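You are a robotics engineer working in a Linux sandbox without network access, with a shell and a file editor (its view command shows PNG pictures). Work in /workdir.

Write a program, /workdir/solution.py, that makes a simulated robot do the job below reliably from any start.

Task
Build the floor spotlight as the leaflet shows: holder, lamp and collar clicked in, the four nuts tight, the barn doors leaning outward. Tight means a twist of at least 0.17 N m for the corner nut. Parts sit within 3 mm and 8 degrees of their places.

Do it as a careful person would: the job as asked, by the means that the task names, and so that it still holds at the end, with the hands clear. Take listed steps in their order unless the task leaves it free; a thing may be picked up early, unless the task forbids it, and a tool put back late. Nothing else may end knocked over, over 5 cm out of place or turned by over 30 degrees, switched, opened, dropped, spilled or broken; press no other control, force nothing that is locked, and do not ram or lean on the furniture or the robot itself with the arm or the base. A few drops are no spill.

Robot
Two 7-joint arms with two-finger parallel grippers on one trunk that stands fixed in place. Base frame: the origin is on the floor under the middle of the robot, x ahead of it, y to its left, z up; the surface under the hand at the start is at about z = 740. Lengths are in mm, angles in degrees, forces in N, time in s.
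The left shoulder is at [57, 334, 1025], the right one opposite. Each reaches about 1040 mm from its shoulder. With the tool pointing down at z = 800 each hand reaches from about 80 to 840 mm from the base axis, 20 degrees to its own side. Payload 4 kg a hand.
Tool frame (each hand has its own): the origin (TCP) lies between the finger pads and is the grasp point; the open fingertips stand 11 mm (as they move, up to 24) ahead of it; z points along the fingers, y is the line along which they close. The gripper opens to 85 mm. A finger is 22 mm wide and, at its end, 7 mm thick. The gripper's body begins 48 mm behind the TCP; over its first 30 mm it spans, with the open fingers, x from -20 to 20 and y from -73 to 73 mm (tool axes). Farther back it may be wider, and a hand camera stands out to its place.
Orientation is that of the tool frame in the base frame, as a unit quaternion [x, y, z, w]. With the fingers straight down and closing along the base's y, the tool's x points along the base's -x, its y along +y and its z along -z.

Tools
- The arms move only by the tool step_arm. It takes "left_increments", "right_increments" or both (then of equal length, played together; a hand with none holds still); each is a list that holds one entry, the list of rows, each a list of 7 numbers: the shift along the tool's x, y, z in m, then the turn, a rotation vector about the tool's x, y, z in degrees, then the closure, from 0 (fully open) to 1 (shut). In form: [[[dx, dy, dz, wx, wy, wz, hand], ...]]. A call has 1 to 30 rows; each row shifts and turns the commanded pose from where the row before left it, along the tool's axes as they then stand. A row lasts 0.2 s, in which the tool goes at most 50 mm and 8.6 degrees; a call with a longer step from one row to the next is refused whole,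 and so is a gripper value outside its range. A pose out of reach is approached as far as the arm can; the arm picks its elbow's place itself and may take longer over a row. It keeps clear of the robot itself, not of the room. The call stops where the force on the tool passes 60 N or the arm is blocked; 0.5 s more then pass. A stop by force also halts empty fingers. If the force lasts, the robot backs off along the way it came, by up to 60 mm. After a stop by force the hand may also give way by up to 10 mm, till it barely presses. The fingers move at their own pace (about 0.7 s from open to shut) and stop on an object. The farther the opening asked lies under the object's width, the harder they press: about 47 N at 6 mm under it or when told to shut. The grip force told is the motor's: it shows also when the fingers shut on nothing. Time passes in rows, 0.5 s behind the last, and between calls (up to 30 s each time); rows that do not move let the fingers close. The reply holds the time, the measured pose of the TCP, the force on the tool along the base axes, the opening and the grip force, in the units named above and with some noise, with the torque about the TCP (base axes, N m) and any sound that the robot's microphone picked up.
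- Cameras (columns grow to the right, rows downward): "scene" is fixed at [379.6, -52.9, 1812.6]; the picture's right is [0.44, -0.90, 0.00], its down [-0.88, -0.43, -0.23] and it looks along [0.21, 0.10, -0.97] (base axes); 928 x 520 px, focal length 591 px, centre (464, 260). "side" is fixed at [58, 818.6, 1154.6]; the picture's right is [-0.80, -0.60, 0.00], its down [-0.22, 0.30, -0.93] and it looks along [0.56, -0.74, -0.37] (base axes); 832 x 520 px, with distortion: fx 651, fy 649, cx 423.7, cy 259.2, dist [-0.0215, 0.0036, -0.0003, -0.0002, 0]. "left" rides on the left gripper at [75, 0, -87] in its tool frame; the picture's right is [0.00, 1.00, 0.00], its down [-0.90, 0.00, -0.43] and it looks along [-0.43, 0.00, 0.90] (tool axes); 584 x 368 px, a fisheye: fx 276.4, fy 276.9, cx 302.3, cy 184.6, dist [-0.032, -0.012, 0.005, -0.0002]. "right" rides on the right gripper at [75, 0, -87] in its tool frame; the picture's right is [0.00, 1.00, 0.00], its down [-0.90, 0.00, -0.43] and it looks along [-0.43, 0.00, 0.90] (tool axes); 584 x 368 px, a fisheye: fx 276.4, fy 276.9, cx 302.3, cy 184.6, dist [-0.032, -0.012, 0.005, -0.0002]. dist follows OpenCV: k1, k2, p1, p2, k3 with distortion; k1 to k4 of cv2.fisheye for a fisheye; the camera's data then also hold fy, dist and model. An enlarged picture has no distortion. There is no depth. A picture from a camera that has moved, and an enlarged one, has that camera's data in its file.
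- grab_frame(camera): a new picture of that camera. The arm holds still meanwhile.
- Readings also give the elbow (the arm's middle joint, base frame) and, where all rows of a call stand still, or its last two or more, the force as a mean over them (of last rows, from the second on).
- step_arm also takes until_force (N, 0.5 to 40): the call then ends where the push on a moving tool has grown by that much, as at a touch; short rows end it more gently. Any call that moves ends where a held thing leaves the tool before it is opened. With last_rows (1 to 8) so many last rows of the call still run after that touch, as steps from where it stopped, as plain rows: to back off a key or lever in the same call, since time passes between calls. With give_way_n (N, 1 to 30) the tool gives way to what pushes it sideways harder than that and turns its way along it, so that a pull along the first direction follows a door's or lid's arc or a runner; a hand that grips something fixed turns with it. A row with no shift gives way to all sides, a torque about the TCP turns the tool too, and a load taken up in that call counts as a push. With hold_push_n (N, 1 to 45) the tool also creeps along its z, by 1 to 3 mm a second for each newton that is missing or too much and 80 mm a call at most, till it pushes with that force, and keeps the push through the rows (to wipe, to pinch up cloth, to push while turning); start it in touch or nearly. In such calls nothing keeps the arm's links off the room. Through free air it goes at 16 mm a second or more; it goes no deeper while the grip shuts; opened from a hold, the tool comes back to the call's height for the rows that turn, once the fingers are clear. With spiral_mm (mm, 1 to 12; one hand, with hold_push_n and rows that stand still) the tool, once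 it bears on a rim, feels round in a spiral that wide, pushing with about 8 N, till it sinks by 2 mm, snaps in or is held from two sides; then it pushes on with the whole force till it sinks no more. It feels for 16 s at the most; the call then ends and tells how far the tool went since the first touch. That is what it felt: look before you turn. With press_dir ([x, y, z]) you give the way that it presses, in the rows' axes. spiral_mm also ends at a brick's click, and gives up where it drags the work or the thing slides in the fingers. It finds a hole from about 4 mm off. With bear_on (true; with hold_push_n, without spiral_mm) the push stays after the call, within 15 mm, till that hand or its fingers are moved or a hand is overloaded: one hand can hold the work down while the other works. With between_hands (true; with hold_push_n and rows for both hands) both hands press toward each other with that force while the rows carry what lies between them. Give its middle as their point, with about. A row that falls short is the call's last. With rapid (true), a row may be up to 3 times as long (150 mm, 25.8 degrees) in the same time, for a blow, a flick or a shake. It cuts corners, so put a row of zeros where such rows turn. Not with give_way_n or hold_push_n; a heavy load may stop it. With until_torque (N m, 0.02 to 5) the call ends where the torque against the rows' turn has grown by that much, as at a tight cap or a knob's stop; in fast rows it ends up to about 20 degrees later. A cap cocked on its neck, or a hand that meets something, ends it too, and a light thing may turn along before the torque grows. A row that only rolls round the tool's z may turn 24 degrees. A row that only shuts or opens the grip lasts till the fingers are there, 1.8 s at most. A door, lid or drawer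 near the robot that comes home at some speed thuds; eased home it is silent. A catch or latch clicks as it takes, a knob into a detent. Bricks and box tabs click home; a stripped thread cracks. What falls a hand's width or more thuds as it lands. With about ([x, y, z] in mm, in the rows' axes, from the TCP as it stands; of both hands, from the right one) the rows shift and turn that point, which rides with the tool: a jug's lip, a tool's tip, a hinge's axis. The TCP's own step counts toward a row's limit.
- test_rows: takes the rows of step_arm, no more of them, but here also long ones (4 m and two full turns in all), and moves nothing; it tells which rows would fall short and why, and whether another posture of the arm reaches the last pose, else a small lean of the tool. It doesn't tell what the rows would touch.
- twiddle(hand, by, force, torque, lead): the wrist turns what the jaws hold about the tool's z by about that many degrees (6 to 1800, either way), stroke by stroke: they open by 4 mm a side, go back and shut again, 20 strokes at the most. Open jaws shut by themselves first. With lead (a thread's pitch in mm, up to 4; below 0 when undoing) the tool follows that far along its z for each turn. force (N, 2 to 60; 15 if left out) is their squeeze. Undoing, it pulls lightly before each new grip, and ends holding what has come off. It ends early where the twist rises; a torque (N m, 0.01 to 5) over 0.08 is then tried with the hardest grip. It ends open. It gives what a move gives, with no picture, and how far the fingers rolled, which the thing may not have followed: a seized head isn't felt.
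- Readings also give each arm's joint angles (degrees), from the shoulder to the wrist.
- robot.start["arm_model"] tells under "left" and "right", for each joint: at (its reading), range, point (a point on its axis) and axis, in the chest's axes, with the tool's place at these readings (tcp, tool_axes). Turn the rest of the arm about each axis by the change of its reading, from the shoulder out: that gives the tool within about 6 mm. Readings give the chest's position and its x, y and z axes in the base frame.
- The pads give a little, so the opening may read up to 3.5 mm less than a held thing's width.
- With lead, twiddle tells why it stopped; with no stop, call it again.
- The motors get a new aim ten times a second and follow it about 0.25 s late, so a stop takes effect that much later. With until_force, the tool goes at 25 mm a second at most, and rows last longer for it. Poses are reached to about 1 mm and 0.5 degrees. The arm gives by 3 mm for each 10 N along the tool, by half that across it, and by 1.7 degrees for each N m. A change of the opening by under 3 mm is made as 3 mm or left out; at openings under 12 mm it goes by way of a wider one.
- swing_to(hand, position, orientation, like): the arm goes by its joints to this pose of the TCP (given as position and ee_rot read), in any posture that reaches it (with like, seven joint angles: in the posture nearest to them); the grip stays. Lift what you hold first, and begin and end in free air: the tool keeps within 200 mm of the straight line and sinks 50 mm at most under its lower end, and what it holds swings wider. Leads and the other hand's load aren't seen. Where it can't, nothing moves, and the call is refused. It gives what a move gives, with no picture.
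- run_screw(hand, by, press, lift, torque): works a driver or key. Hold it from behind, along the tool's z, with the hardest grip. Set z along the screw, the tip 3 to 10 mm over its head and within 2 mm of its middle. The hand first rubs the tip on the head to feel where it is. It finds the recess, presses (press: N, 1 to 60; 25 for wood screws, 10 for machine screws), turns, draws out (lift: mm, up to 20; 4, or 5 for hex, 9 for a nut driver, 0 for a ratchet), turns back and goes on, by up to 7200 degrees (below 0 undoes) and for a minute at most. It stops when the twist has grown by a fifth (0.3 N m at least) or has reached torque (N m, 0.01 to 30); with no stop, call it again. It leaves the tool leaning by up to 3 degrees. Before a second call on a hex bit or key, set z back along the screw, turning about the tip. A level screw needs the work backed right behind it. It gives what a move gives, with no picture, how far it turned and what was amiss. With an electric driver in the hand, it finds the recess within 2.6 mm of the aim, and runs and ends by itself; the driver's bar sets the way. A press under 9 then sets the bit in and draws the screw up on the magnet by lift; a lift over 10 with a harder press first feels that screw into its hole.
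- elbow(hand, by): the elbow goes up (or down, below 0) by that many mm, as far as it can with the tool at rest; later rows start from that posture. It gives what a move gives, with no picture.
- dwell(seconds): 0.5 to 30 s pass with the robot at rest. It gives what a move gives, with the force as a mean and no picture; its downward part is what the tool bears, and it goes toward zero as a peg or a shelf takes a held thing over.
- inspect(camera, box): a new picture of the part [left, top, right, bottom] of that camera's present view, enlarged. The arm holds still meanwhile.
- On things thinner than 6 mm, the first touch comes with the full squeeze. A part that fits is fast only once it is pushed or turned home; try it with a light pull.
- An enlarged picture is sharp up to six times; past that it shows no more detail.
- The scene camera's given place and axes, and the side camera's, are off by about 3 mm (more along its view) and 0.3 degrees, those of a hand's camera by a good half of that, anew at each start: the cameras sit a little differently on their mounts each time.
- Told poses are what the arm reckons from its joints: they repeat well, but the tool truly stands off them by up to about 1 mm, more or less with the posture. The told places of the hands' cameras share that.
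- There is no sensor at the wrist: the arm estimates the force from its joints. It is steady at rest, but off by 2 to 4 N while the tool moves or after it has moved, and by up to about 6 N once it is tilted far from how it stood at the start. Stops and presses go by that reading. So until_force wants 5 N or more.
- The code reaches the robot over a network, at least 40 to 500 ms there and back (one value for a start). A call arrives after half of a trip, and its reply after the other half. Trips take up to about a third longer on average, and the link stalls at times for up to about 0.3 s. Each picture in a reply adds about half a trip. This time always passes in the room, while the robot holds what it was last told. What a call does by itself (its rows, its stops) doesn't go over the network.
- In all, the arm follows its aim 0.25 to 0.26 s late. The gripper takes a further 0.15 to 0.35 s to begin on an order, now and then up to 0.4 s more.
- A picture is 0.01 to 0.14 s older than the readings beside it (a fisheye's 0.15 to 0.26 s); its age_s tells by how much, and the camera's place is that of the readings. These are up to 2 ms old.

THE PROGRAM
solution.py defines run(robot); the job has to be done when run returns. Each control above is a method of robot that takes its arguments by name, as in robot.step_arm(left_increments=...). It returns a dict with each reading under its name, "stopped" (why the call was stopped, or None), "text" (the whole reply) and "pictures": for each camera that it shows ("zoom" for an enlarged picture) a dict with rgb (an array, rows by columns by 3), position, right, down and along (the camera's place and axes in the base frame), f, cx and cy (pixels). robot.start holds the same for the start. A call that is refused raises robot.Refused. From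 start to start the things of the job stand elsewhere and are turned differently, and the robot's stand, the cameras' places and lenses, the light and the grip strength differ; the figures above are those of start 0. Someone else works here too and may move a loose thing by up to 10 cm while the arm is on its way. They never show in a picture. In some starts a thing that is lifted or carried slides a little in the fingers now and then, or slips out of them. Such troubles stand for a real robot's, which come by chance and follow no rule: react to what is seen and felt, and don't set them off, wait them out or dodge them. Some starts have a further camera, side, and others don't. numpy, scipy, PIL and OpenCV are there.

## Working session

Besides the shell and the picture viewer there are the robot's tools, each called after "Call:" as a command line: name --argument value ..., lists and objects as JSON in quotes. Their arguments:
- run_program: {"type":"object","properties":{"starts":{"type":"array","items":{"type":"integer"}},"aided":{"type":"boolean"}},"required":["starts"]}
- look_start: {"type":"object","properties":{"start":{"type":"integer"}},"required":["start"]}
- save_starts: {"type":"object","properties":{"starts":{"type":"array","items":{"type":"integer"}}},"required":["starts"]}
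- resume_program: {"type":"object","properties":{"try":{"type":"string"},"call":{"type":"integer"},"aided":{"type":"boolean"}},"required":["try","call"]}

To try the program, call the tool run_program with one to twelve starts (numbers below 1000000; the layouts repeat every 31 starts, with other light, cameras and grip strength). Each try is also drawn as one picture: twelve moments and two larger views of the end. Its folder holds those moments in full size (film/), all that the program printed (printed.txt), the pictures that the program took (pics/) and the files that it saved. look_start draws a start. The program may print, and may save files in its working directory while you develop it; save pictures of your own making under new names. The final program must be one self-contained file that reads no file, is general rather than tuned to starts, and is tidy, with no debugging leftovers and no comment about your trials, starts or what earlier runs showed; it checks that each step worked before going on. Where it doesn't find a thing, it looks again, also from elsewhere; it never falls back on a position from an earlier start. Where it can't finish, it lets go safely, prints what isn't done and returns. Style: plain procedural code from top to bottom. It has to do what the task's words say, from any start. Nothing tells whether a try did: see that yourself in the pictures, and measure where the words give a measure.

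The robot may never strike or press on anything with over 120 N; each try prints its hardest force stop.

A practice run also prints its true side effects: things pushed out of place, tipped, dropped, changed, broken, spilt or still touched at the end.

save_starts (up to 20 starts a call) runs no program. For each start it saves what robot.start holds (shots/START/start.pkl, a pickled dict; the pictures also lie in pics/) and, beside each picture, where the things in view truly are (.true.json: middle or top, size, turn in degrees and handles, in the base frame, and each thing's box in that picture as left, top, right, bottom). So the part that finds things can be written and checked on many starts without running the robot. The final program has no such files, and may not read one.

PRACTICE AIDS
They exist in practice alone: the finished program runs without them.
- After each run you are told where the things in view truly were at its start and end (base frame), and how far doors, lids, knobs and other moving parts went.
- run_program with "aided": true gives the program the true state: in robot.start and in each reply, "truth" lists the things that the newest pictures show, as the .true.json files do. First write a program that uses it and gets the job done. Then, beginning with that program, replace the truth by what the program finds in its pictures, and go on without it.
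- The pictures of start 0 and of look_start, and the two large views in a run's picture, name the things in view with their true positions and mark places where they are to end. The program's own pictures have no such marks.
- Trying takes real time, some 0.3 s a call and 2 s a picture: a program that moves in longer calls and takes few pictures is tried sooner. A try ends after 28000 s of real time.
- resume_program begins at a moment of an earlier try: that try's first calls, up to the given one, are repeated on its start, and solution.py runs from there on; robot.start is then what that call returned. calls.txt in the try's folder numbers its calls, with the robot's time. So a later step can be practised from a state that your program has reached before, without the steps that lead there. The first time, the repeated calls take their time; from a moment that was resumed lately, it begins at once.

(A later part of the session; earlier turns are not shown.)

```bash
cd /workdir; cat dev/p8_job.py
```

```text
# ---------------------------------------------------------------- knowing where things are

def loose(kind):
    return [thing for thing in of_kind(kind) if "seat" not in thing]


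def forget(thing):
    state["haunts"].append((thing["kind"], thing["pose"]))
    state["things"] = [other for other in state["things"] if other is not thing]


def lose(thing):
    """Notes that the thing has to be sought, beginning where it was."""
    forget(thing)
    state["lost at"] = np.append(centre_of(thing)[:2], TABLE)
    raise Trouble("the %s is not where it was" % thing["kind"])


def survey():
    """Seeks what is missing in the scene camera's pictures."""
    for hand in HANDS:
        park(hand)
    pictures, known = scene_tiles(), len(state["things"])
    read_table(pictures, plan_view(pictures, (-50, -750), (1100, 1150), 1.5))
    for thing in state["things"][known:]:
        thing.update(survey=state["readings"]["time"], unsure=known > 0 or thing.get("unsure") or thing["kind"] in ("leaf", "lamp"))
    return pictures


def study(point, half):
    """Seeks what is missing within half (mm) of the point, with a hand's camera and from two sides."""
    hand, poses = vantage(point, 1.8 * half)
    park(other_than(hand))
    set_grip(hand, 85)
    pictures, views, known = [], [], len(state["things"])
    for pose in poses:
        travel(hand, pose)
        pictures.append(look(hand, point, half))
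        views.append(plan_view(pictures[-1:], point[:2] - half, point[:2] + half, 1.0))
        views[-1]["image"][silhouette(*hand_solid(hand), views[-1])] = 0
    read_close_up(pictures, views)
    for thing in state["things"][known:]:
        thing["unsure"] = norm((centre_of(thing) - point)[:2]) > half - radius_of(SHAPES[thing["kind"]]) > 30


def make_sure(thing):
    """Finds a doubtful thing anew from nearby, or notes that it is none."""
    count, place = len(of_kind(thing["kind"])), centre_of(thing)
    forget(thing)
    study(np.append(place[:2], TABLE + 10), 100)
    if len(of_kind(thing["kind"])) < count:
        state["refuted"].append((thing["kind"], thing["pose"][:3, 3]))
        lose(thing)


def seek(kind):
    """Looks for a loose part of that kind: from above, then all over the table from nearby."""
    survey()
    low, high = state["table"].min(0), state["table"].max(0)
    for y in np.arange(high[1] - 130, low[1], -200):
        for x in np.arange(low[0] + 130, high[0], 200):
            if not loose(kind) and inland([(x, y)])[0] > -30:
                study(np.array([x, y, TABLE]), 150)
    if not loose(kind):
        state["refuted"], state["troubles"] = [], state["troubles"] + 3
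        raise Trouble("no %s is to be seen" % kind)


def find_chassis():
    """Finds the chassis, and its front by the label. What is built on it goes along."""
    if "chassis" in state:
        move(state["chassis"], shift(x=5000) @ state["chassis"]["pose"])
        state["things"] = [thing for thing in state["things"] if thing is not state["chassis"]]
    for _ in range(3):
        pictures = survey()
        for chassis in of_kind("chassis"):
            chassis["pose"] = max((chassis["pose"] @ like for like in likes("chassis")),
                                  key=lambda pose: sum(lettering(picture, pose) for picture in pictures))
            if "chassis" in state:
                move(state["chassis"], chassis["pose"])
            else:
                state["things"].append({"kind": "studs", "pose": chassis["pose"], "seat": np.eye(4)})
            chassis["seat"], state["chassis"] = np.eye(4), chassis
            return
    raise Trouble("the chassis is not to be seen")


def enough(score):
    """Whether so many of a thing's edges show that it is there. Less will do each time a step has gone wrong."""
    return score > 0.38 * 0.9 ** state["troubles"]


def settle(thing, pose):
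    """Sets a thing to its pose as seen from nearby. The scene camera's error, thus known, is taken off what it saw with it."""
    survey_time, error = thing.pop("survey", None), pose[:3, 3] - thing["pose"][:3, 3]
    for other in state["things"]:
        if other.get("survey", -1) == survey_time and angle_between(pose[2, :3], thing["pose"][2, :3]) < 1:
            move(other, shift(*error[:2]) @ other["pose"])
    thing["pose"] = pose


def play_of(thing):
    """How far off a thing's pose may be: little in height and tilt if it lies flat or stands upright."""
    flat = min(angle_between(thing["pose"][2, :3], lie[2, :3]) for lie in (*KINDS[thing["kind"]]["lies"], np.eye(4))) < 3
    if not KINDS[thing["kind"]]["loose"]:
        return 2, 2, 0.1, 0.1, 0.1, 3
    return (2, 2, 1, 0.3, 0.3, 3) if flat and thing["kind"] != "mount" else (2, 2, 2, 3, 3, 3)


def refine(hand, thing):
    """Looks at a thing and its neighbours from where the hand is, and corrects their poses."""
    half = radius_of(SHAPES[thing["kind"]]) + 45
    picture = look(hand, centre_of(thing), half)
    pose, score = locate(thing, [picture], 14, play_of(thing))
    if not enough(score):
        lose(thing)
    settle(thing, pose)
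    for other in state["things"]:
        if "survey" in other and "seat" not in other and other["kind"] != "leaflet" \
                and norm(centre_of(other) - centre_of(thing)) < half + radius_of(SHAPES[other["kind"]]) / 2:
            pose, score = locate(other, [picture], 6, play_of(other), swivel=2)
            if score > 0.45:
                other["pose"] = pose
                del other["survey"]


def refine_assembly(hand):
    """Looks at what is built from where the hand is, and corrects its pose: by the mount, once that hides the chassis."""
    picture, play = look(hand, carry(state["chassis"]["pose"], Z * 90), 105), (2, 2, 0.7, 0.15, 0.15, 2)
    for marker in [mount for mount in of_kind("mount") if "seat" in mount] + [state["chassis"]]:
        pose, score = locate(marker, [picture], 14, play, swivel=3)
        if score < 0.5:
            farther, better = locate(marker, [picture], 30, play, swivel=18)
            pose, score = (farther, better) if better > score + 0.08 else (pose, score)
        if enough(score):
            state["chassis"].pop("survey", None)
            return move(state["chassis"], pose @ inv(marker["pose"]) @ state["chassis"]["pose"])
    find_chassis()
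    raise Trouble("the chassis is not where it was")


def seat_of(step):
    host = of_kind(step["host"])[0]
    return host["pose"] @ inv(host["seat"]) @ step["seat"]


# ---------------------------------------------------------------- taking and passing on

def slide_axes(hand):
    """The ways in which a part can slide in the fingers, and the axis about which it can turn there."""
    return tool(hand)[:3, (2, 0, 1)]


def gripped(hand, grip):
    return max(0.9, grip["width"] - 5) < reading(hand, "grip_width") < grip["width"] + 3


def check_hold():
    """Makes sure that the part is still in the hand, and measures how it sits there."""
    hold = state["hold"]
    hand, thing, grip = hold["hand"], hold["thing"], hold["grip"]
    carry_along()
    if not gripped(hand, grip):
        raise Trouble("the %s has slipped" % thing["kind"])
    if facing(thing, (tool(hand) @ state["lenses"][hand]["mount"])[:3, 3]) < 0.25:
        return
    picture, firm = look(hand, centre_of(thing), radius_of(SHAPES[thing["kind"]]) + 12), grip["cost"] < 1.5
    play = (1, 1, 0.25, 0.7, 0.7, 3) if firm else (1.5, 1.5, 1, 4, 2, 4)
    sights = [locate(thing, [picture], 5, play, slide_axes(hand), 9)]
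    for twist in () if sights[0][1] > (0.55 if firm else 0.65) else (0,) if firm else (0, 10, -10):
        thing["pose"] = tool(hand) @ turn_z(twist) @ inv(grip["frame"])
        pose, score = locate(thing, [picture], 15, np.maximum(play, (2, 2, 0, 0, 0, 5)), slide_axes(hand), 35)
        sights.append((pose, score - (0.15 if firm else 0.05)))
    thing["pose"], score = max(sights, key=lambda sight: sight[1])
    hold["grip"] = {**grip, "frame": inv(thing["pose"]) @ tool(hand)}
    if not enough(score + 0.03):
        put_aside()
        raise Trouble("the %s sits badly in the hand" % thing["kind"])


def close_on(hand, thing, grip):
    """Goes in from a little way off and grips the thing. For a shallow grip the fingertips ride on the table."""
    goal = thing["pose"] @ grip["frame"]
    if over_table(goal, grip) < 1.2:
        goal = shift(z=-0.6 - over_table(goal, grip)) @ goal
    line(hand, goal, 5, until_force=8)
    if norm(tool(hand)[:3, 3] - goal[:3, 3]) < 3:
        set_grip(hand, 0)
        if gripped(hand, grip):
            frame = inv(thing["pose"]) @ tool(hand)
            frame = frame @ shift(y=carry(inv(frame), grip["frame"][:3, 3])[1])
            return {"hand": hand, "thing": thing, "grip": {**grip, "frame": frame}, "origin": thing["pose"], "came from": goal[:3, 3]}
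    open_and_leave(hand, grip)
    thing.update(views=[], unsure=True)
    state["failed"].append(grip["frame"])
    raise Trouble("the %s could not be gripped" % thing["kind"])


def open_and_leave(hand, grip, back=35):
    set_grip(hand, opening_for(min(grip["width"], reading(hand, "grip_width") + 1)))
    line(hand, state["aim"][hand] @ shift(z=-back), 12)


def lift_for(thing):
    """How far a part has to rise to be free of what holds it."""
    place = carry(inv(state["chassis"]["pose"]) @ thing["pose"], SHAPES[thing["kind"]]["points"])
    return max(40, 140 - place[:, 2].min()) if np.abs(place[:, :2].mean(0)).max() < 56 else 40


def pick_up(thing, way):
    hand, grip, thing["pose"] = way["hand"], way["grip"], way["pose"]
    set_grip(hand, opening_for(grip["width"]))
    travel(hand, thing["pose"] @ grip["frame"] @ shift(z=-30))
    picture = look(hand, centre_of(thing), radius_of(SHAPES[thing["kind"]]) + 15)
    pose, score = locate(thing, [picture], 3, (0.7, 0.7, 0.4, 0.4, 0.4, 1), swivel=0)
    if not enough(score + 0.05):
        lose(thing)
    thing["pose"], lift = pose, lift_for(thing)
    state["haunts"].append((thing["kind"], pose))
    line(hand, pose @ grip["frame"] @ shift(z=-24))
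    state["hold"] = close_on(hand, thing, grip)
    line(hand, shift(z=lift) @ state["aim"][hand], 10)
    check_hold()


def push_clear(thing, plan):
    """Sets the fingertips down behind the thing and pushes it along the table. It then has to be found anew."""
    hand, grip, shove = plan["first"]["hand"], plan["first"]["grip"], plan["push"][:3, 3]
    start = thing["pose"] @ grip["frame"]
    state["failed"].append(grip["frame"])
    set_grip(hand, grip["width"])
    travel(hand, start @ shift(z=-30))
    line(hand, shift(z=-4 * (over_table(start, grip) < 1)) @ start, 4, until_force=5)
    thing.update(views=[], unsure=True)
    if norm(tool(hand)[:3, 3] - start[:3, 3]) < 4:
        line(hand, shift(z=0.5) @ tool(hand))
        line(hand, plan["push"] @ state["aim"][hand], 8, until_force=10)
        thing["pose"] = shift(*(tool(hand) - start)[:2, 3]) @ thing["pose"]
        line(hand, shift(*unit(shove) * -6) @ state["aim"][hand])
    line(hand, state["aim"][hand] @ shift(z=-45), 12)


def pass_over(plan):
    hold, grip = state["hold"], plan["taken"]
    giver, taker, thing = hold["hand"], other_than(hold["hand"]), hold["thing"]
    travel(giver, plan["meeting"] @ hold["grip"]["frame"])
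    check_hold()
    set_grip(taker, 60)
    travel(taker, thing["pose"] @ grip["frame"] @ shift(z=-80))
    picture = look(taker, centre_of(thing), radius_of(SHAPES[thing["kind"]]) + 15)
    thing["pose"] = locate(thing, [picture], 5, (1.5, 1.5, 1.5, 1, 1, 3), slide_axes(giver))[0]
    set_grip(taker, opening_for(grip["width"]))
    line(taker, thing["pose"] @ grip["frame"] @ shift(z=-28), 20)
    state["hold"] = {**close_on(taker, thing, grip), "origin": hold["origin"]}
    thing["handover"] = thing.get("handover", 0) + 1
    open_and_leave(giver, hold["grip"], 80)
    park(giver)
    check_hold()


def lower_and_let_go(goal):
    """Lowers the part in the hand till it bears on something, and leaves it there."""
    hold = state["hold"]
    line(hold["hand"], goal, 5, until_force=6)
    carry_along()
    hold["thing"].update(views=[], unsure=hold["thing"]["kind"] in ("leaf", "lamp"))
    state["hold"] = None
    open_and_leave(hold["hand"], hold["grip"])


def set_down(way):
    hold = state["hold"]
    hand, thing = hold["hand"], hold["thing"]
    travel(hand, shift(z=40) @ way["pose"] @ hold["grip"]["frame"])
    lower_and_let_go(shift(z=-2 * SHY) @ way["pose"] @ hold["grip"]["frame"])
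    thing.update(pose=shift(z=-SHY) @ way["pose"], relay=thing.get("relay", 0) + 1)


def put_aside():
    """Sets the part in the hand down: where it was taken from, else on a free place."""
    hold = state["hold"]
    thing, kind = hold["thing"], hold["thing"]["kind"]
    spots = [spot for spot, _ in free_spots(kind, [thing])[:200:5]]
    options = [[shift(*spot) @ resting(kind, turn_z(yaw) @ placed(lie, (0, 0, 0))) for lie in lies for yaw in range(0, 360, 30)]
               for lies in (KINDS[kind]["lies"], [thing["pose"]]) for spot in spots]
    for poses in [[hold["origin"]]] + options:
        for way in ways_to_hold(kind, shift(z=SHY) @ poses, [hold["grip"]], [thing], 40, [hold["hand"]]):
            return set_down(way)
    lower_and_let_go(shift(z=TABLE - tool(hold["hand"])[2, 3]) @ state["aim"][hold["hand"]])
```

```bash
cd /workdir; cat dev/p9_seat.py
```

```text
# ---------------------------------------------------------------- seating a part

def rise_for(step):
    """How far above its seat a part is clear of all that is built."""
    return max(step["entry"] + (20 if step["kind"] == "nut" else 14), 151 - step["seat"][2, 3])


def ways_to_seat(step, grips, without, hands=HANDS):
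    poses = shift(z=step["proud"]) @ seat_of(step) @ likes(step["kind"])
    return ways_to_hold(step["kind"], poses, grips, without, rise_for(step) - step["proud"], hands)


def over_seat(step, height):
    """The pose of the hand that holds its part so high above the seat."""
    return shift(z=height) @ seat_of(step) @ step["like"] @ state["hold"]["grip"]["frame"]


def call_witness(drop):
    """Brings the free hand near the one that holds a part. Returns that hand with each pose from which it is to look."""
    hand = other_than(state["hold"]["hand"])
    poses = witness_poses(hand, state["hold"]["thing"], drop)
    if poses:
        set_grip(hand, 85)
        travel(hand, poses[0])
        refine_assembly(hand)
    return [(hand, pose) for pose in poses]


def bearings(step, thing, hand, witnesses):
    """Pictures of the part with its host, from the witnesses and from the hand. The first corrects the host's pose;
    the others are brought to agree with it on where the host is."""
    host, pictures = of_kind(step["host"])[0], []
    mouth = carry(seat_of(step), Z * (step["entry"] + SHAPES[step["kind"]]["points"][:, 2].min()))
    for eye, pose in witnesses + [(hand, tool(hand))] * (not witnesses or in_view(hand, mouth)):
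        if rows_between(tool(eye), pose) > 0.3:
            travel(eye, pose)
        picture = look(eye, (centre_of(thing) + mouth) / 2, max(65, radius_of(SHAPES[step["kind"]]) + 32))
        seen, score = locate(host, [picture], 3, (1.5, 1.5, 1.5 if pictures else 0.5, 0.1, 0.1, 0.2 if pictures else 1.5), swivel=0)
        if enough(score) and pictures:
            pictures.append({**picture, "pose": host["pose"] @ inv(seen) @ picture["pose"]})
        elif enough(score):
            move(host, seen)
        pictures = pictures or [picture]
    return pictures


def line_up(step):
    """Brings the part in the hand close over its seat and measures it against its host. Returns the witnesses."""
    hold = state["hold"]
    hand, thing, rise = hold["hand"], hold["thing"], rise_for(step)
    hover = over_seat(step, rise)
    aside = raised(hand, shift(*unit(hover[:3, 0] * (1, 1, 0)) * -65) @ hover, 0) if step["kind"] in ("mount", "collar") else None
    travel(hand, hover if aside is None else aside)
    check_hold()
    if step["kind"] not in FLAT:
        refine_assembly(hand)
        line(hand, over_seat(step, rise))
        line(hand, over_seat(step, min(rise, step["entry"] + 20)), 5, until_force=10)
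        carry_along()
    witnesses = call_witness(rise) if step["kind"] in FLAT or step.get("missed") else []
    pictures = bearings(step, thing, hand, witnesses)
    if len(pictures) > 1:
        pose, score = locate(thing, pictures, 9, (2, 2, 2, 2, 2, 4), slide_axes(hand), 20)
    else:
        pose, score = locate(thing, pictures, 2, (0.3, 0.5, 0.25, 0.4, 0.4, 1), slide_axes(hand), 0)
    if enough(score):
        hold["grip"] = {**hold["grip"], "frame": inv(pose) @ tool(hand)}
    if not gripped(hand, hold["grip"]) \
            or not ways_to_hold(step["kind"], [shift(z=step["proud"]) @ seat_of(step) @ step["like"]], [hold["grip"]], [thing], 0, [hand]):
        line(hand, shift(z=max(0, hover[2, 3] - tool(hand)[2, 3])) @ state["aim"][hand], 10)
        raise Trouble("the %s sits badly in the hand" % step["kind"])
    return witnesses


def feel_in(step):
    """Lowers the part in the hand till it bears on something, and tries a little to one side each time that this is the rim.
    Returns how far it stays above its place."""
    hand, goal, depth = state["hold"]["hand"], over_seat(step, step["proud"]), step["entry"] - step["proud"]
    line(hand, shift(z=max(tool(hand)[2, 3] - goal[2, 3], depth + 8)) @ goal)
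    line(hand, shift(z=depth + 6) @ goal, 3, until_force=8)
    rim = goal[2, 3] + depth - 1.6
    for count in range(0 if tool(hand)[2, 3] > rim + 10 else 3 if step["snug"] else 14):
        aim = shift(*carry(turn_z(137.5 * count), X * 0.45 * np.sqrt(count))) @ goal
        above, inside, below = (shift(z=height) @ aim for height in (depth + 3, depth - 7, -11))
        line(hand, above)
        follow(hand, straight(state["aim"][hand], inside, 1.3) + straight(inside, below, max(1.5, depth / 20)), until_force=6)
        if step["snug"] and state["clicks"] < step["clicks"]:
            rim = max(rim, tool(hand)[2, 3] - 1.8)
            press(hand, [state["aim"][hand]] * 8, 22, spiral_mm=2.5)
            relieve(hand)
        if tool(hand)[2, 3] < rim or state["clicks"] >= step["clicks"] > 0 or not gripped(hand, state["hold"]["grip"]):
            break
    for _ in range(3):
        height = tool(hand)[2, 3]
        if goal[2, 3] + 1.3 < height < rim and gripped(hand, state["hold"]["grip"]):
            line(hand, shift(z=goal[2, 3] - height - 13) @ state["aim"][hand], max(1.5, depth / 25), until_force=9)
        if tool(hand)[2, 3] > height - 0.3:
            break
    carry_along()
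    return tool(hand)[2, 3] - goal[2, 3]


def put_home(step, way):
    """Puts the part in the hand into its seat and lets go."""
    hold = state["hold"]
    hand, step["like"] = hold["hand"], inv(shift(z=step["proud"]) @ seat_of(step)) @ way["pose"]
    witnesses = line_up(step)
    short = feel_in(step)
    if gripped(hand, hold["grip"]) and short > max(2.4, (step["entry"] - step["proud"]) / 2):
        line(hand, shift(z=max(rise_for(step) - step["proud"] - short, 5)) @ state["aim"][hand], 8)
        step["missed"] = step.get("missed", 0) + 1
        if step["missed"] % 3 == 0:
            park(other_than(hand))
            put_aside()
        raise Trouble("the %s will not go in" % step["kind"])
    state["hold"] = None
    open_and_leave(hand, hold["grip"])
    check_seat(step, hold["thing"], hand, witnesses[-1:], -step["proud"] - 2.5 < short < 2)


def check_seat(step, thing, hand, witnesses, felt_home):
    """Looks whether the part lies in its seat. If so, it is from now on one with the chassis."""
    pictures, let_go = bearings(step, thing, hand, witnesses), thing["pose"]
    seat, foot = seat_of(step) @ step["like"], Z * (SHAPES[step["kind"]]["points"][:, 2].min() + step["entry"] / 2)
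    sagged = [shift(z=step["proud"]) @ seat @ shift(*foot) @ turn_x(-tilt) @ shift(*-foot) for tilt in {0, step["sag"] / 2, step["sag"]}]
    sights = []
    for thing["pose"] in sagged + [let_go]:
        sights.append(locate(thing, pictures, 0, (1, 1, 1.5, 1.5, 1.5, 1.5)))
    pose, score = max(sights, key=lambda sight: sight[1])
    off = carry(pose, foot) - carry(seat, foot)
    looks_home = norm(off[:2]) < 2.5 and -2.5 < off[2] < step["proud"] + 2.4 and angle_between(pose[:3, 2], seat[:3, 2]) < 3.5 + step["sag"]
    if not (looks_home and enough(score + (0.1 if felt_home else -0.15)) or state["clicks"] >= step["clicks"] > 0):
        step["missed"] = step.get("missed", 0) + 1
        pose, score = max((pose, score), locate(thing, pictures, 15, (3, 3, 3, 6, 6, 6), slide_axes(hand), 35), key=lambda sight: sight[1])
        if not enough(score - 0.1):
            lose(thing)
        thing.update(pose=pose, views=[], unsure=False)
        raise Trouble("the %s is not in its seat" % step["kind"])
    thing.update(pose=pose if step["kind"] == "leaf" else seat, seat=step["seat"] @ step["like"])
    step["part"] = thing


def centre_on(hand, part, height):
    """Corrects the place of a seated part that stands so high above its seat."""
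    refine_assembly(hand)
    seat = part["pose"]
    part["pose"] = shift(z=height) @ seat
    picture = look(hand, centre_of(part), radius_of(SHAPES[part["kind"]]) + 20)
    pose, score = locate(part, [picture], 2, (1, 1, 0.4, 0.2, 0.2, 1), swivel=0)
    part["pose"] = shift(*(pose - seat)[:2, 3]) @ seat if enough(score) else seat


def click_in(step):
    """Pushes the seated part straight down with the fingertips, ever harder, till it clicks."""
    part, (top, width) = step["part"], step["push"]
    grips = [{"frame": shift(z=top + step["proud"]) @ turn_z(45) @ DOWN @ turn_y(lean) @ shift(z=-tip_of(width)),
              "width": width, "cost": abs(lean) / 3} for lean in (0, 3, -3, 6, -6, 10, -10)]
    ways = ways_to_hold(step["kind"], part["pose"] @ likes(step["kind"]), grips, [part], 20)
    if not ways:
        raise Trouble("the %s cannot be pushed" % step["kind"])
    way = min(ways, key=lambda way: way["cost"] + way["grip"]["cost"] + norm(centre_of(part) - state["shoulder"][way["hand"]]) / 25)
    hand, frame = way["hand"], inv(part["pose"]) @ way["pose"] @ way["grip"]["frame"]
    park(other_than(hand))
    set_grip(hand, width)
    travel(hand, shift(z=20) @ part["pose"] @ frame)
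    centre_on(hand, part, step["proud"])
    goal = part["pose"] @ frame
    for above in (12, 7, 4):
        line(hand, shift(z=above) @ goal)
    line(hand, shift(z=-8) @ goal, 3, until_force=6)
    lean = np.zeros(3)
    for force in np.repeat((12, 18, 24, 30, 35, 40, 45), 2):
        drift = (goal - tool(hand))[:3, 3] * (1, 1, 0)
        lean += drift
        if press(hand, between(state["aim"][hand], shift(*drift) @ state["aim"][hand], 6), force)["stopped"]:
            lean[:] = 0
            break
        if state["clicks"] >= step["clicks"]:
            break
    line(hand, shift(*(Z * 0.75 * reading(hand, "ft_force")[2] - lean)) @ state["aim"][hand], 6)
    relieve(hand)
    line(hand, shift(z=25) @ state["aim"][hand], 10)
    if state["clicks"] < step["clicks"]:
        step["pushed"] = step.get("pushed", 0) + 1
        if step["pushed"] % 3 == 0 and not step["done"]:
            del step["part"], part["seat"]
        raise Trouble("the %s has not clicked" % step["kind"])


def stroke_for(nut):
    """The hand that can best turn the nut clockwise by rolling its wrist, and its poses on the way, relative to the nut.
    It leans only as far as its reach demands."""
    points, boxes, best = obstacles(centre_of(nut), [nut]), hand_boxes(22.4, 29), (np.inf,)
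    for hand in HANDS:
        outward = centre_of(nut) - state["shoulder"][hand]
        for lean in range(16):
            pivot = shift(*carry(nut["pose"], Z * (10.2 + lean / 25))) @ turn_z(heading(outward)) @ turn_y(-lean)
            tools = np.array([pivot @ turn_z(-yaw) @ DOWN @ shift(z=3.8 - lean / 25 - tip_of(22.4)) for yaw in range(0, 360, 8)])
            strains = strain(hand, shift(z=8) @ tools) + (np.abs(joints_for(hand, tools)[:, 5]) > 135)
            runs = ndimage.label([cost < 1.2 and room(pose, boxes, points) > 0.5 for pose, cost in zip(tools, strains)] * 2)[0]
            run = np.flatnonzero(runs == np.bincount(runs, minlength=2)[1:].argmax() + 1)[:37] % len(tools)
            cost = 30 / max(len(run), 1) + lean / 5 + strains.min() + norm(outward) / 1000
            if len(run) > 9 and cost < best[0]:
                best = cost, hand, inv(nut["pose"]) @ tools[run]
    if best[0] == np.inf:
        raise Trouble("the nut cannot be turned")
    return best[1:]


def holds_twist(hand, poses):
    """Rolls the hand through the poses with open fingers, then with the hardest grip. Tells whether the nut adds the twist asked for."""
    idle = [follow(hand, [pose])[hand + "_torque"][2] for pose in poses[1:]]
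    follow(hand, poses[::-2])
    set_grip(hand, 0)
    twists = sorted(follow(hand, [pose])[hand + "_torque"][2] for pose in poses[1:])
    return np.mean(twists[len(twists) // 2:]) - np.mean(idle) > TIGHT + 0.02


def tighten(step):
    """Screws the nut down, stroke by stroke, till it lies on the mount and is tight. The long strokes are made
    with a light grip, which slips before the chassis turns."""
    nut, tight = step["part"], False
    hand, frames = stroke_for(nut)
    park(other_than(hand))
    set_grip(hand, 29)
    travel(hand, nut["pose"] @ frames[0] @ shift(z=-30))
    height = max(0, step["proud"] - step.setdefault("turns", 0))
    centre_on(hand, nut, height)
    goal, most = shift(z=height) @ nut["pose"] @ frames[0], max(step["turns"] + 2, step["proud"] + 3)
    line(hand, goal @ shift(z=-16))
    line(hand, goal, 4, until_force=8)
    if rows_between(tool(hand), goal, 4) > 1:
        line(hand, goal @ shift(z=-25), 12)
        raise Trouble("the fingers do not get round the nut")
    while step["turns"] < most:
        poses = list(shift(z=max(0, step["proud"] - step["turns"] - 0.7)) @ nut["pose"] @ frames)
        stroke = poses[::3]
        if step["turns"] > step["proud"]:
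            tight, stroke = holds_twist(hand, poses[:9]), poses[9::3]
            if tight:
                break
        set_grip(hand, 19.5)
        if follow(hand, stroke)["stopped"] or not gripped(hand, {"width": 22.4}):
            break
        step["turns"] += (len(poses[::3]) - 1) * 24 / 360
        set_grip(hand, 29)
        follow(hand, poses[::3][::-1])
        raise_elbow(hand)
    open_and_leave(hand, {"width": 21}, 25)
    refine_assembly(hand)
    pose, score = locate(nut, [look(hand, centre_of(nut), 30)], 0, (0.5, 0.5, 3, 0.5, 0.5, 1))
    if not tight or not enough(score) or pose[2, 3] > nut["pose"][2, 3] + 3:
        raise Trouble("the nut is not tight")


# ---------------------------------------------------------------- the job

def plan_for(step):
    """The best part for the step, and the way to get it to its seat."""
    kind, hold, best = step["kind"], state["hold"], ({"cost": np.inf}, None)
    direct = ways_to_seat(step, [hold["grip"]], [hold["thing"]], [hold["hand"]]) if hold else []
    if direct:
        return {"cost": 0, "last": direct[0]}, hold["thing"]
    for thing in [hold["thing"]] if hold else loose(kind):
        if hold:
            firsts = [{"hand": hold["hand"], "grip": hold["grip"], "cost": 0, "index": -1}]
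        else:
            firsts = ways_to_hold(kind, thing["pose"] @ likes(kind), grips_of(kind), [thing], lift_for(thing))
        plan = route(thing, firsts, ways_to_seat(step, grips_of(kind), [thing]))
        awkward = price(plan["first"]) if "first" in plan else np.inf
        if not hold and awkward > 6.5 and (push := push_for(thing))["cost"] / 2 + 4.5 < awkward:
            plan = {**push, "cost": push["cost"] + 20}
        plan["cost"] -= 3 * bool(thing.get("views"))
        if plan["cost"] < best[0]["cost"]:
            best = plan, thing
    return best


def fetch(step):
    """Does the next action that brings a part nearer to the step's seat."""
    if not state["hold"]:
        if "lost at" in state:
            return study(state.pop("lost at"), 150)
        if not loose(step["kind"]):
            return seek(step["kind"])
        for thing in loose(step["kind"]):
            if thing.get("unsure"):
                return make_sure(thing)
    plan, thing = plan_for(step)
    if thing is None:
        if state["hold"]:
            put_aside()
        for thing in loose(step["kind"]):
            thing["unsure"] = True
        vary_grips(step["kind"])
        raise Trouble("there is no way to take a %s to its seat" % step["kind"])
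    if not state["hold"]:
        way, views = plan["first"], thing.setdefault("views", [])
        hand, goal = way["hand"], way["pose"] @ way["grip"]["frame"]
        park(other_than(hand))
        if len(views) < 3 and not any(hand == other and norm(turn_vector(inv(view) @ goal)) < 35 for other, view in views):
            set_grip(hand, 70)
            travel(hand, viewpoint(hand, goal))
            refine(hand, thing)
            views.append((hand, goal))
        elif "push" in plan:
            push_clear(thing, plan)
        else:
            pick_up(thing, way)
    elif "last" in plan:
        park(other_than(state["hold"]["hand"]))
        put_home(step, plan["last"])
    elif "down" in plan:
        set_down(plan["down"])
    else:
        pass_over(plan)


def recover():
    """Eases the hands after trouble, and notes a part that has slipped out of them."""
    call("dwell", seconds=2)
    for hand in HANDS:
        relieve(hand)
    hold = state["hold"]
    if hold and not gripped(hold["hand"], hold["grip"]):
        carry_along()
        hold["grip"] = {**hold["grip"], "width": set_grip(hold["hand"], 0)}
        if hold["grip"]["width"] > 0.9:
            put_aside()
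        else:
            back = hold["came from"] - tool(hold["hand"])[:3, 3]
            move(hold["thing"], shift(*unit(back) * min(norm(back), 70)) @ hold["thing"]["pose"])
        state["hold"] = None
        lose(hold["thing"])


def advance(step):
    """Does the next action that the step calls for. A part that has sprung out of its catch is clicked in again first."""
    sprung = [other for other in state["steps"] if other["done"] and state["clicks"] < other["clicks"]]
    if sprung and not step["push"] and not state["hold"]:
        click_in(sprung[-1])
    elif "part" not in step:
        fetch(step)
    elif state["clicks"] < step["clicks"]:
        click_in(step)
    else:
        if step["kind"] == "nut":
            tighten(step)
        step["done"] = True


def begin(robot):
    pictures = robot.start["pictures"]
    state.update(robot=robot, readings=dict(robot.start), things=[], refuted=[], haunts=[], failed=[], grips={}, hold=None, clicks=0, troubles=0,
                 correction=dict.fromkeys(HANDS, np.eye(4)), closure=dict.fromkeys(HANDS, 0.0))
    state["steps"] = [{**step, "clicks": sum(bool(other["push"]) for other in STEPS[:index + 1]) * bool(step["push"]), "done": False}
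                      for index, step in enumerate(STEPS)]
    state["shoulder"] = {hand: np.array(robot.start["chest position"]) + (60, 330 * SIDE[hand], 0) for hand in HANDS}
    state["aim"] = {hand: tool(hand) for hand in HANDS}
    state["lenses"] = {"scene": pictures["scene"], **{hand: {**pictures[hand], "mount": inv(tool(hand)) @ camera_pose(pictures[hand])} for hand in HANDS}}
    for hand in HANDS:
        calibrate(hand)
    find_chassis()


def build():
    """Takes the steps in their order, each till it is done or has gone wrong too often."""
    for step in state["steps"]:
        state["troubles"], state["failed"], troubled = 0, [], False
        for _ in range(40):
            try:
                if troubled:
                    recover()
                troubled = False
                if not step["done"]:
                    advance(step)
            except (Trouble, state["robot"].Refused) as trouble:
                print("%s: %s" % (step["kind"], trouble))
                state["troubles"], troubled = state["troubles"] + 1, True
                if state["troubles"] > 8:
                    break
        if not step["done"]:
            return


def run(robot):
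    try:
        begin(robot)
        build()
        if state["hold"]:
            put_aside()
        for hand in HANDS:
            park(hand)
    except (Trouble, robot.Refused) as trouble:
        print(trouble)
    left = [step["kind"] for step in state["steps"] if not step["done"]]
    print("Not done: " + ", ".join(left) if left else "The spotlight is built.")
```

```bash
cd /workdir; cat dev/harness.py; cat dev/lg.sh dev/ov.sh tmp/ck.py tmp/g8.py tmp/ed.py
```

```text
# ======== development harness
import pickle, time, os, traceback, re
np.set_printoptions(precision=2, suppress=True, linewidth=220)
H = {"calls": 0, "t0": time.time(), "n": 0}
LOG = open("log.txt", "a", buffering=1)
def say(*a): print(*a, file=LOG)
def f3(v): return "[" + " ".join("%.1f" % x for x in np.ravel(v)) + "]"
_call = call
def call(control, **a):
    try: r = _call(control, **a)
    except state["robot"].Refused as e:
        say("  !! REFUSED", control, e); H["refused"] = H.get("refused", 0) + 1
        if H["refused"] > 2: raise KeyboardInterrupt
        raise
    H["calls"] += 1
    if r.get("truth"): H["truth"] = r["truth"]
    special = {k: v for k, v in a.items() if not k.endswith("increments") and k not in ("box", "press_dir")}
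    if control == "step_arm": h = "left" if "left_increments" in a else "right"
    else: h = a.get("hand")
    if control == "test_rows":
        if "every row is in reach" not in r["text"]: say("  !! test_rows", r["text"][:500].replace("\n", " | "))
        return r
    if control == "elbow" and H.get("raising"): say("   elbow", h, r[h + "_joint angles"])
    if control in ("twiddle", "swing_to") or control == "step_arm" and (special or r["stopped"]) or re.search("heard", r["text"]):
        text = " | ".join(l for l in r["text"].split("\n") if l.strip() and not re.match(r"(time|left_|right_|chest|truth|\w+ joints allow)", l))[:600]
        say("   #%d t%.0f" % (H["calls"], r["time"]), control, special, *( (f3(r[h + "_position"]), "F", f3(r[h + "_ft_force"]), "w", r[h + "_grip_width"]) if h else ()), text)
    return r
def overlay(thing, pose, picture, blockers, name):
    im = np.clip(picture["image"][..., ::-1] / 255, 0, 1) ** 0.7 * 255; im = np.ascontiguousarray(im.astype(np.uint8)); sh = SHAPES[thing["kind"]]
    for u in project(picture, carry(pose, sh["points"][visible_edges(sh, pose, picture, blockers, 500)])): cv2.circle(im, (int(u[0] * 16), int(u[1] * 16)), 10, (0, 0, 255), -1, cv2.LINE_AA, 4)
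    return im
_locate = locate
def locate(thing, pictures, reach, play, *a, **k):
    t0 = time.time(); pose, score = _locate(thing, pictures, reach, play, *a, **k); H["n"] += 1
    m = middle_of(SHAPES[thing["kind"]]); name = "o%04d_%03d.jpg" % (H["calls"], H["n"])
    say("   locate", thing["kind"], "%.2f" % score, "at", f3(carry(pose, m)), "moved", f3(carry(pose, m) - centre_of(thing)), f3(turn_vector(pose @ inv(thing["pose"]))), name, "%.1fs" % (time.time() - t0))
    near = [x for x in H.get("truth", []) if thing["kind"].split()[-1] in x["name"] and "centre" in x]
    if near and thing["kind"] != "chassis":
        x = min(near, key=lambda x: norm(x["centre"] - carry(pose, m))); say("        truth off", f3(x["centre"] - carry(pose, m)), "tilt", x.get("tilt"), "mine %.0f" % angle_between(pose[:3, 2], Z), "yaw", x.get("yaw"), "mine %.0f" % heading(pose[:3, 0]))
    cv2.imwrite(name, np.hstack([overlay(thing, pose, picture, blockers_of(thing), name) for picture in pictures]), [1, 85])
    return pose, score
def describe(way):
    t = way["pose"] @ way["grip"]["frame"] if "pose" in way else np.eye(4)
    return "%s lean%.0f w%.0f gap%.0f gc%.1f" % (way["hand"], angle_between(t[:3, 2], -Z), way["grip"]["width"], way.get("gap", 0), way["grip"].get("cost", 0))
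_plan_for = plan_for
def plan_for(*a, **k):
    t0 = time.time(); plan, thing = _plan_for(*a, **k)
    say("  plan %.1f" % plan["cost"], *[key + ":" + describe(plan[key]) for key in ("first", "last", "down") if key in plan], "taken w%.0f" % plan["taken"]["width"] if "taken" in plan else "push " + f3(plan["push"][:3, 3]) if "push" in plan else "", "%.1fs" % (time.time() - t0))
    return plan, thing
_hazard = hazard
def hazard(*a):
    H.setdefault("haz", []).append(_hazard(*a)); return H["haz"][-1]
_travel = travel
def travel(hand, goal, *a, **k):
    H["haz"] = []; t0 = state["readings"]["time"]; _travel(hand, goal, *a, **k); t = tool(hand)
    say("   travel", hand, f3(goal[:3, 3]), "ways", len(H["haz"]), "lack %.0f" % min(H["haz"]), "err", f3(t[:3, 3] - goal[:3, 3]), f3(turn_vector(t @ inv(goal))), "q", reading(hand, "joint angles").round().astype(int), "%.0fs" % (state["readings"]["time"] - t0))
_raise_elbow = raise_elbow
def raise_elbow(hand):
    H["raising"] = 1; _raise_elbow(hand); H["raising"] = 0
_set_grip = set_grip
def set_grip(hand, width):
    w = _set_grip(hand, width)
    if width == 0: say("   shut", hand, w, "F", f3(reading(hand, "ft_force")))
    return w
_line = line
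def line(hand, pose, *a, **k):
    r = _line(hand, pose, *a, **k); t = tool(hand)
    say("     line", hand, "err", f3(t[:3, 3] - pose[:3, 3]), f3(turn_vector(t @ inv(pose)))); return r
def traced(name):
    f = globals()[name]
    def g(*a, **k):
        say("  >", name, "#%d t%.0f real%.0f" % (H["calls"], state.get("readings", {}).get("time", 0), time.time() - H["t0"]))
        try: return f(*a, **k)
        except Trouble as e: say("  !!", name, e); raise
    globals()[name] = g
for name in TRACED:
    if name in globals(): traced(name)
_advance = advance
def advance(step, *a, **k):
    pickle.dump({k: v for k, v in state.items() if k not in ("robot", "grips")}, open("ck%04d.pkl" % H["calls"], "wb"))
    n = [s is step for s in state["steps"]].index(True); say("STEP", n, step["kind"], "#%d" % H["calls"])
    if STOP is not None and n >= STOP or state["troubles"] > globals().get("MOST", 9) or time.time() - H["t0"] > globals().get("LIMIT", 9e9): raise KeyboardInterrupt
    return _advance(step, *a, **k)
_begin = begin
def begin(robot):
    if RESUME:
        state.update(pickle.load(open(RESUME, "rb")), robot=robot, grips={}); H["calls"] = int(RESUME[-8:-4])
        state["readings"].update(robot.start)
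        if "steps" not in state:
            for t in state["things"]:
                if "seat" not in t: t["survey"] = 1
            state.update(clicks=2, troubles=0, steps=[{**step, "clicks": sum(bool(o["push"]) for o in STEPS[:i + 1]) * bool(step["push"]), "done": i < 9} for i, step in enumerate(STEPS)])
        for mine, step in zip(state["steps"], STEPS): mine.update(step)
        state.setdefault("haunts", []); state.setdefault("failed", [])
        if state["hold"]: state["hold"].setdefault("came from", tool(state["hold"]["hand"])[:3, 3])
    else: _begin(robot)
    only = globals().get("ONLY", {}).get(int(os.getcwd().split("start")[-1]))
    if only:
        for i, s in enumerate(state["steps"]):
            s["done"] = s["done"] or i not in only
            if s["push"]: s["clicks"] = state["clicks"] + sum(bool(o["push"]) and not o["done"] for o in state["steps"][:i + 1])
_run = run
def run(robot):
    try: _run(robot)
    except KeyboardInterrupt: pass
    except Exception: traceback.print_exc(file=LOG); print(traceback.format_exc()[-500:])
    print("calls", H["calls"], "sim %.0f" % state["readings"]["time"], "real %.0f" % (time.time() - H["t0"]), "cpu %.0f" % time.process_time(), "steps", sum(s["done"] for s in state["steps"]))
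#!/bin/bash
# lg.sh run from-call to-call [width]: log excerpt without line records
awk -v a=$2 -v b=$3 '{ if (match($0,/#[0-9]+/)) n=substr($0,RSTART+1,RLENGTH-1)+0; if (n>=a && n<=b) print }' /workdir/runs/$1/log.txt | grep -v "${5:-^     line}" | sed -e 's/  */ /g' -e "s/'//g" | cut -c1-${4:-190}
#!/bin/bash
# ov.sh rundir cols height numbers...
d=$1; c=$2; h=$3; shift 3; f=""
for n in "$@"; do f="$f $(ls /workdir/runs/$d/o*_$(printf %03d $n).jpg)"; done
python3 /workdir/dev/mont.py $c $h $f
import glob,sys,pickle,time
for f in sorted(glob.glob('/workdir/dev/p[1-9]_*.py')): exec(open(f).read())
np.set_printoptions(precision=1,suppress=True,linewidth=200)
def load(run,n):
    state.update(pickle.load(open('/workdir/runs/%s/ck%04d.pkl'%(run,n),'rb'))); state.setdefault('grips',{}); state.setdefault('failed',[]); state.setdefault('haunts',[])
    return next(s for s in state['steps'] if not s['done'])
import sys; args=sys.argv[1:]; sys.argv=sys.argv[:1]
exec(open('/workdir/tmp/g3.py').read())
ims=[]
for a in args:
    run,n=a.split(':'); g=state['grips']
    state.update(pickle.load(open('/workdir/runs/%s/ck%04d.pkl'%(run.replace('/','_start'),int(n)),'rb'))); state['grips']=g
    step=next(s for s in state['steps'] if not s['done']); t0=time.time(); p,t=plan_for(step); extra=[]
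    if t is None: t=loose(step['kind'])[0]; print(a,'none')
    else:
        s=p['first']['pose']@p['first']['grip']['frame']; SHAPES['pads']=pads_at(p['first']['grip']['width']); extra=[('pads',s,(0,0,255))]
        if 'push' in p: extra+=[('pads',p['push']@s,(0,160,0)),(t['kind'],p['push']@t['pose'],(255,0,0))]
        print(a,centre_of(t).round(),'t%.0f'%angle_between(t['pose'][:3,2],Z),'%.1f'%p['cost'],p['first']['hand'],'lean %.0f'%angle_between(s[:3,2],-Z),'h %.1f'%over_table(s,p['first']['grip']),p['push'][:2,3].round() if 'push' in p else desc(p),'shoves',[(round(c,1),v[:2].round().tolist()) for c,v in shoves(t)[:2]],'%.1fs'%(time.time()-t0))
    ims.append(top(centre_of(t),150,extra=extra,label=a))
sheet(ims)

def edit(p, *pairs):
    p='/workdir/dev/'+p; s=open(p).read()
    for a,b in pairs:
        assert s.count(a)==1,(p,a,s.count(a))
        s=s.replace(a,b)
    open(p,'w').write(s)
def swap(p, start, end, new):
    p='/workdir/dev/'+p; s=open(p).read(); i=s.index(start); j=s.index(end,i+1) if end else len(s); open(p,'w').write(s[:i]+new+s[j:])
```

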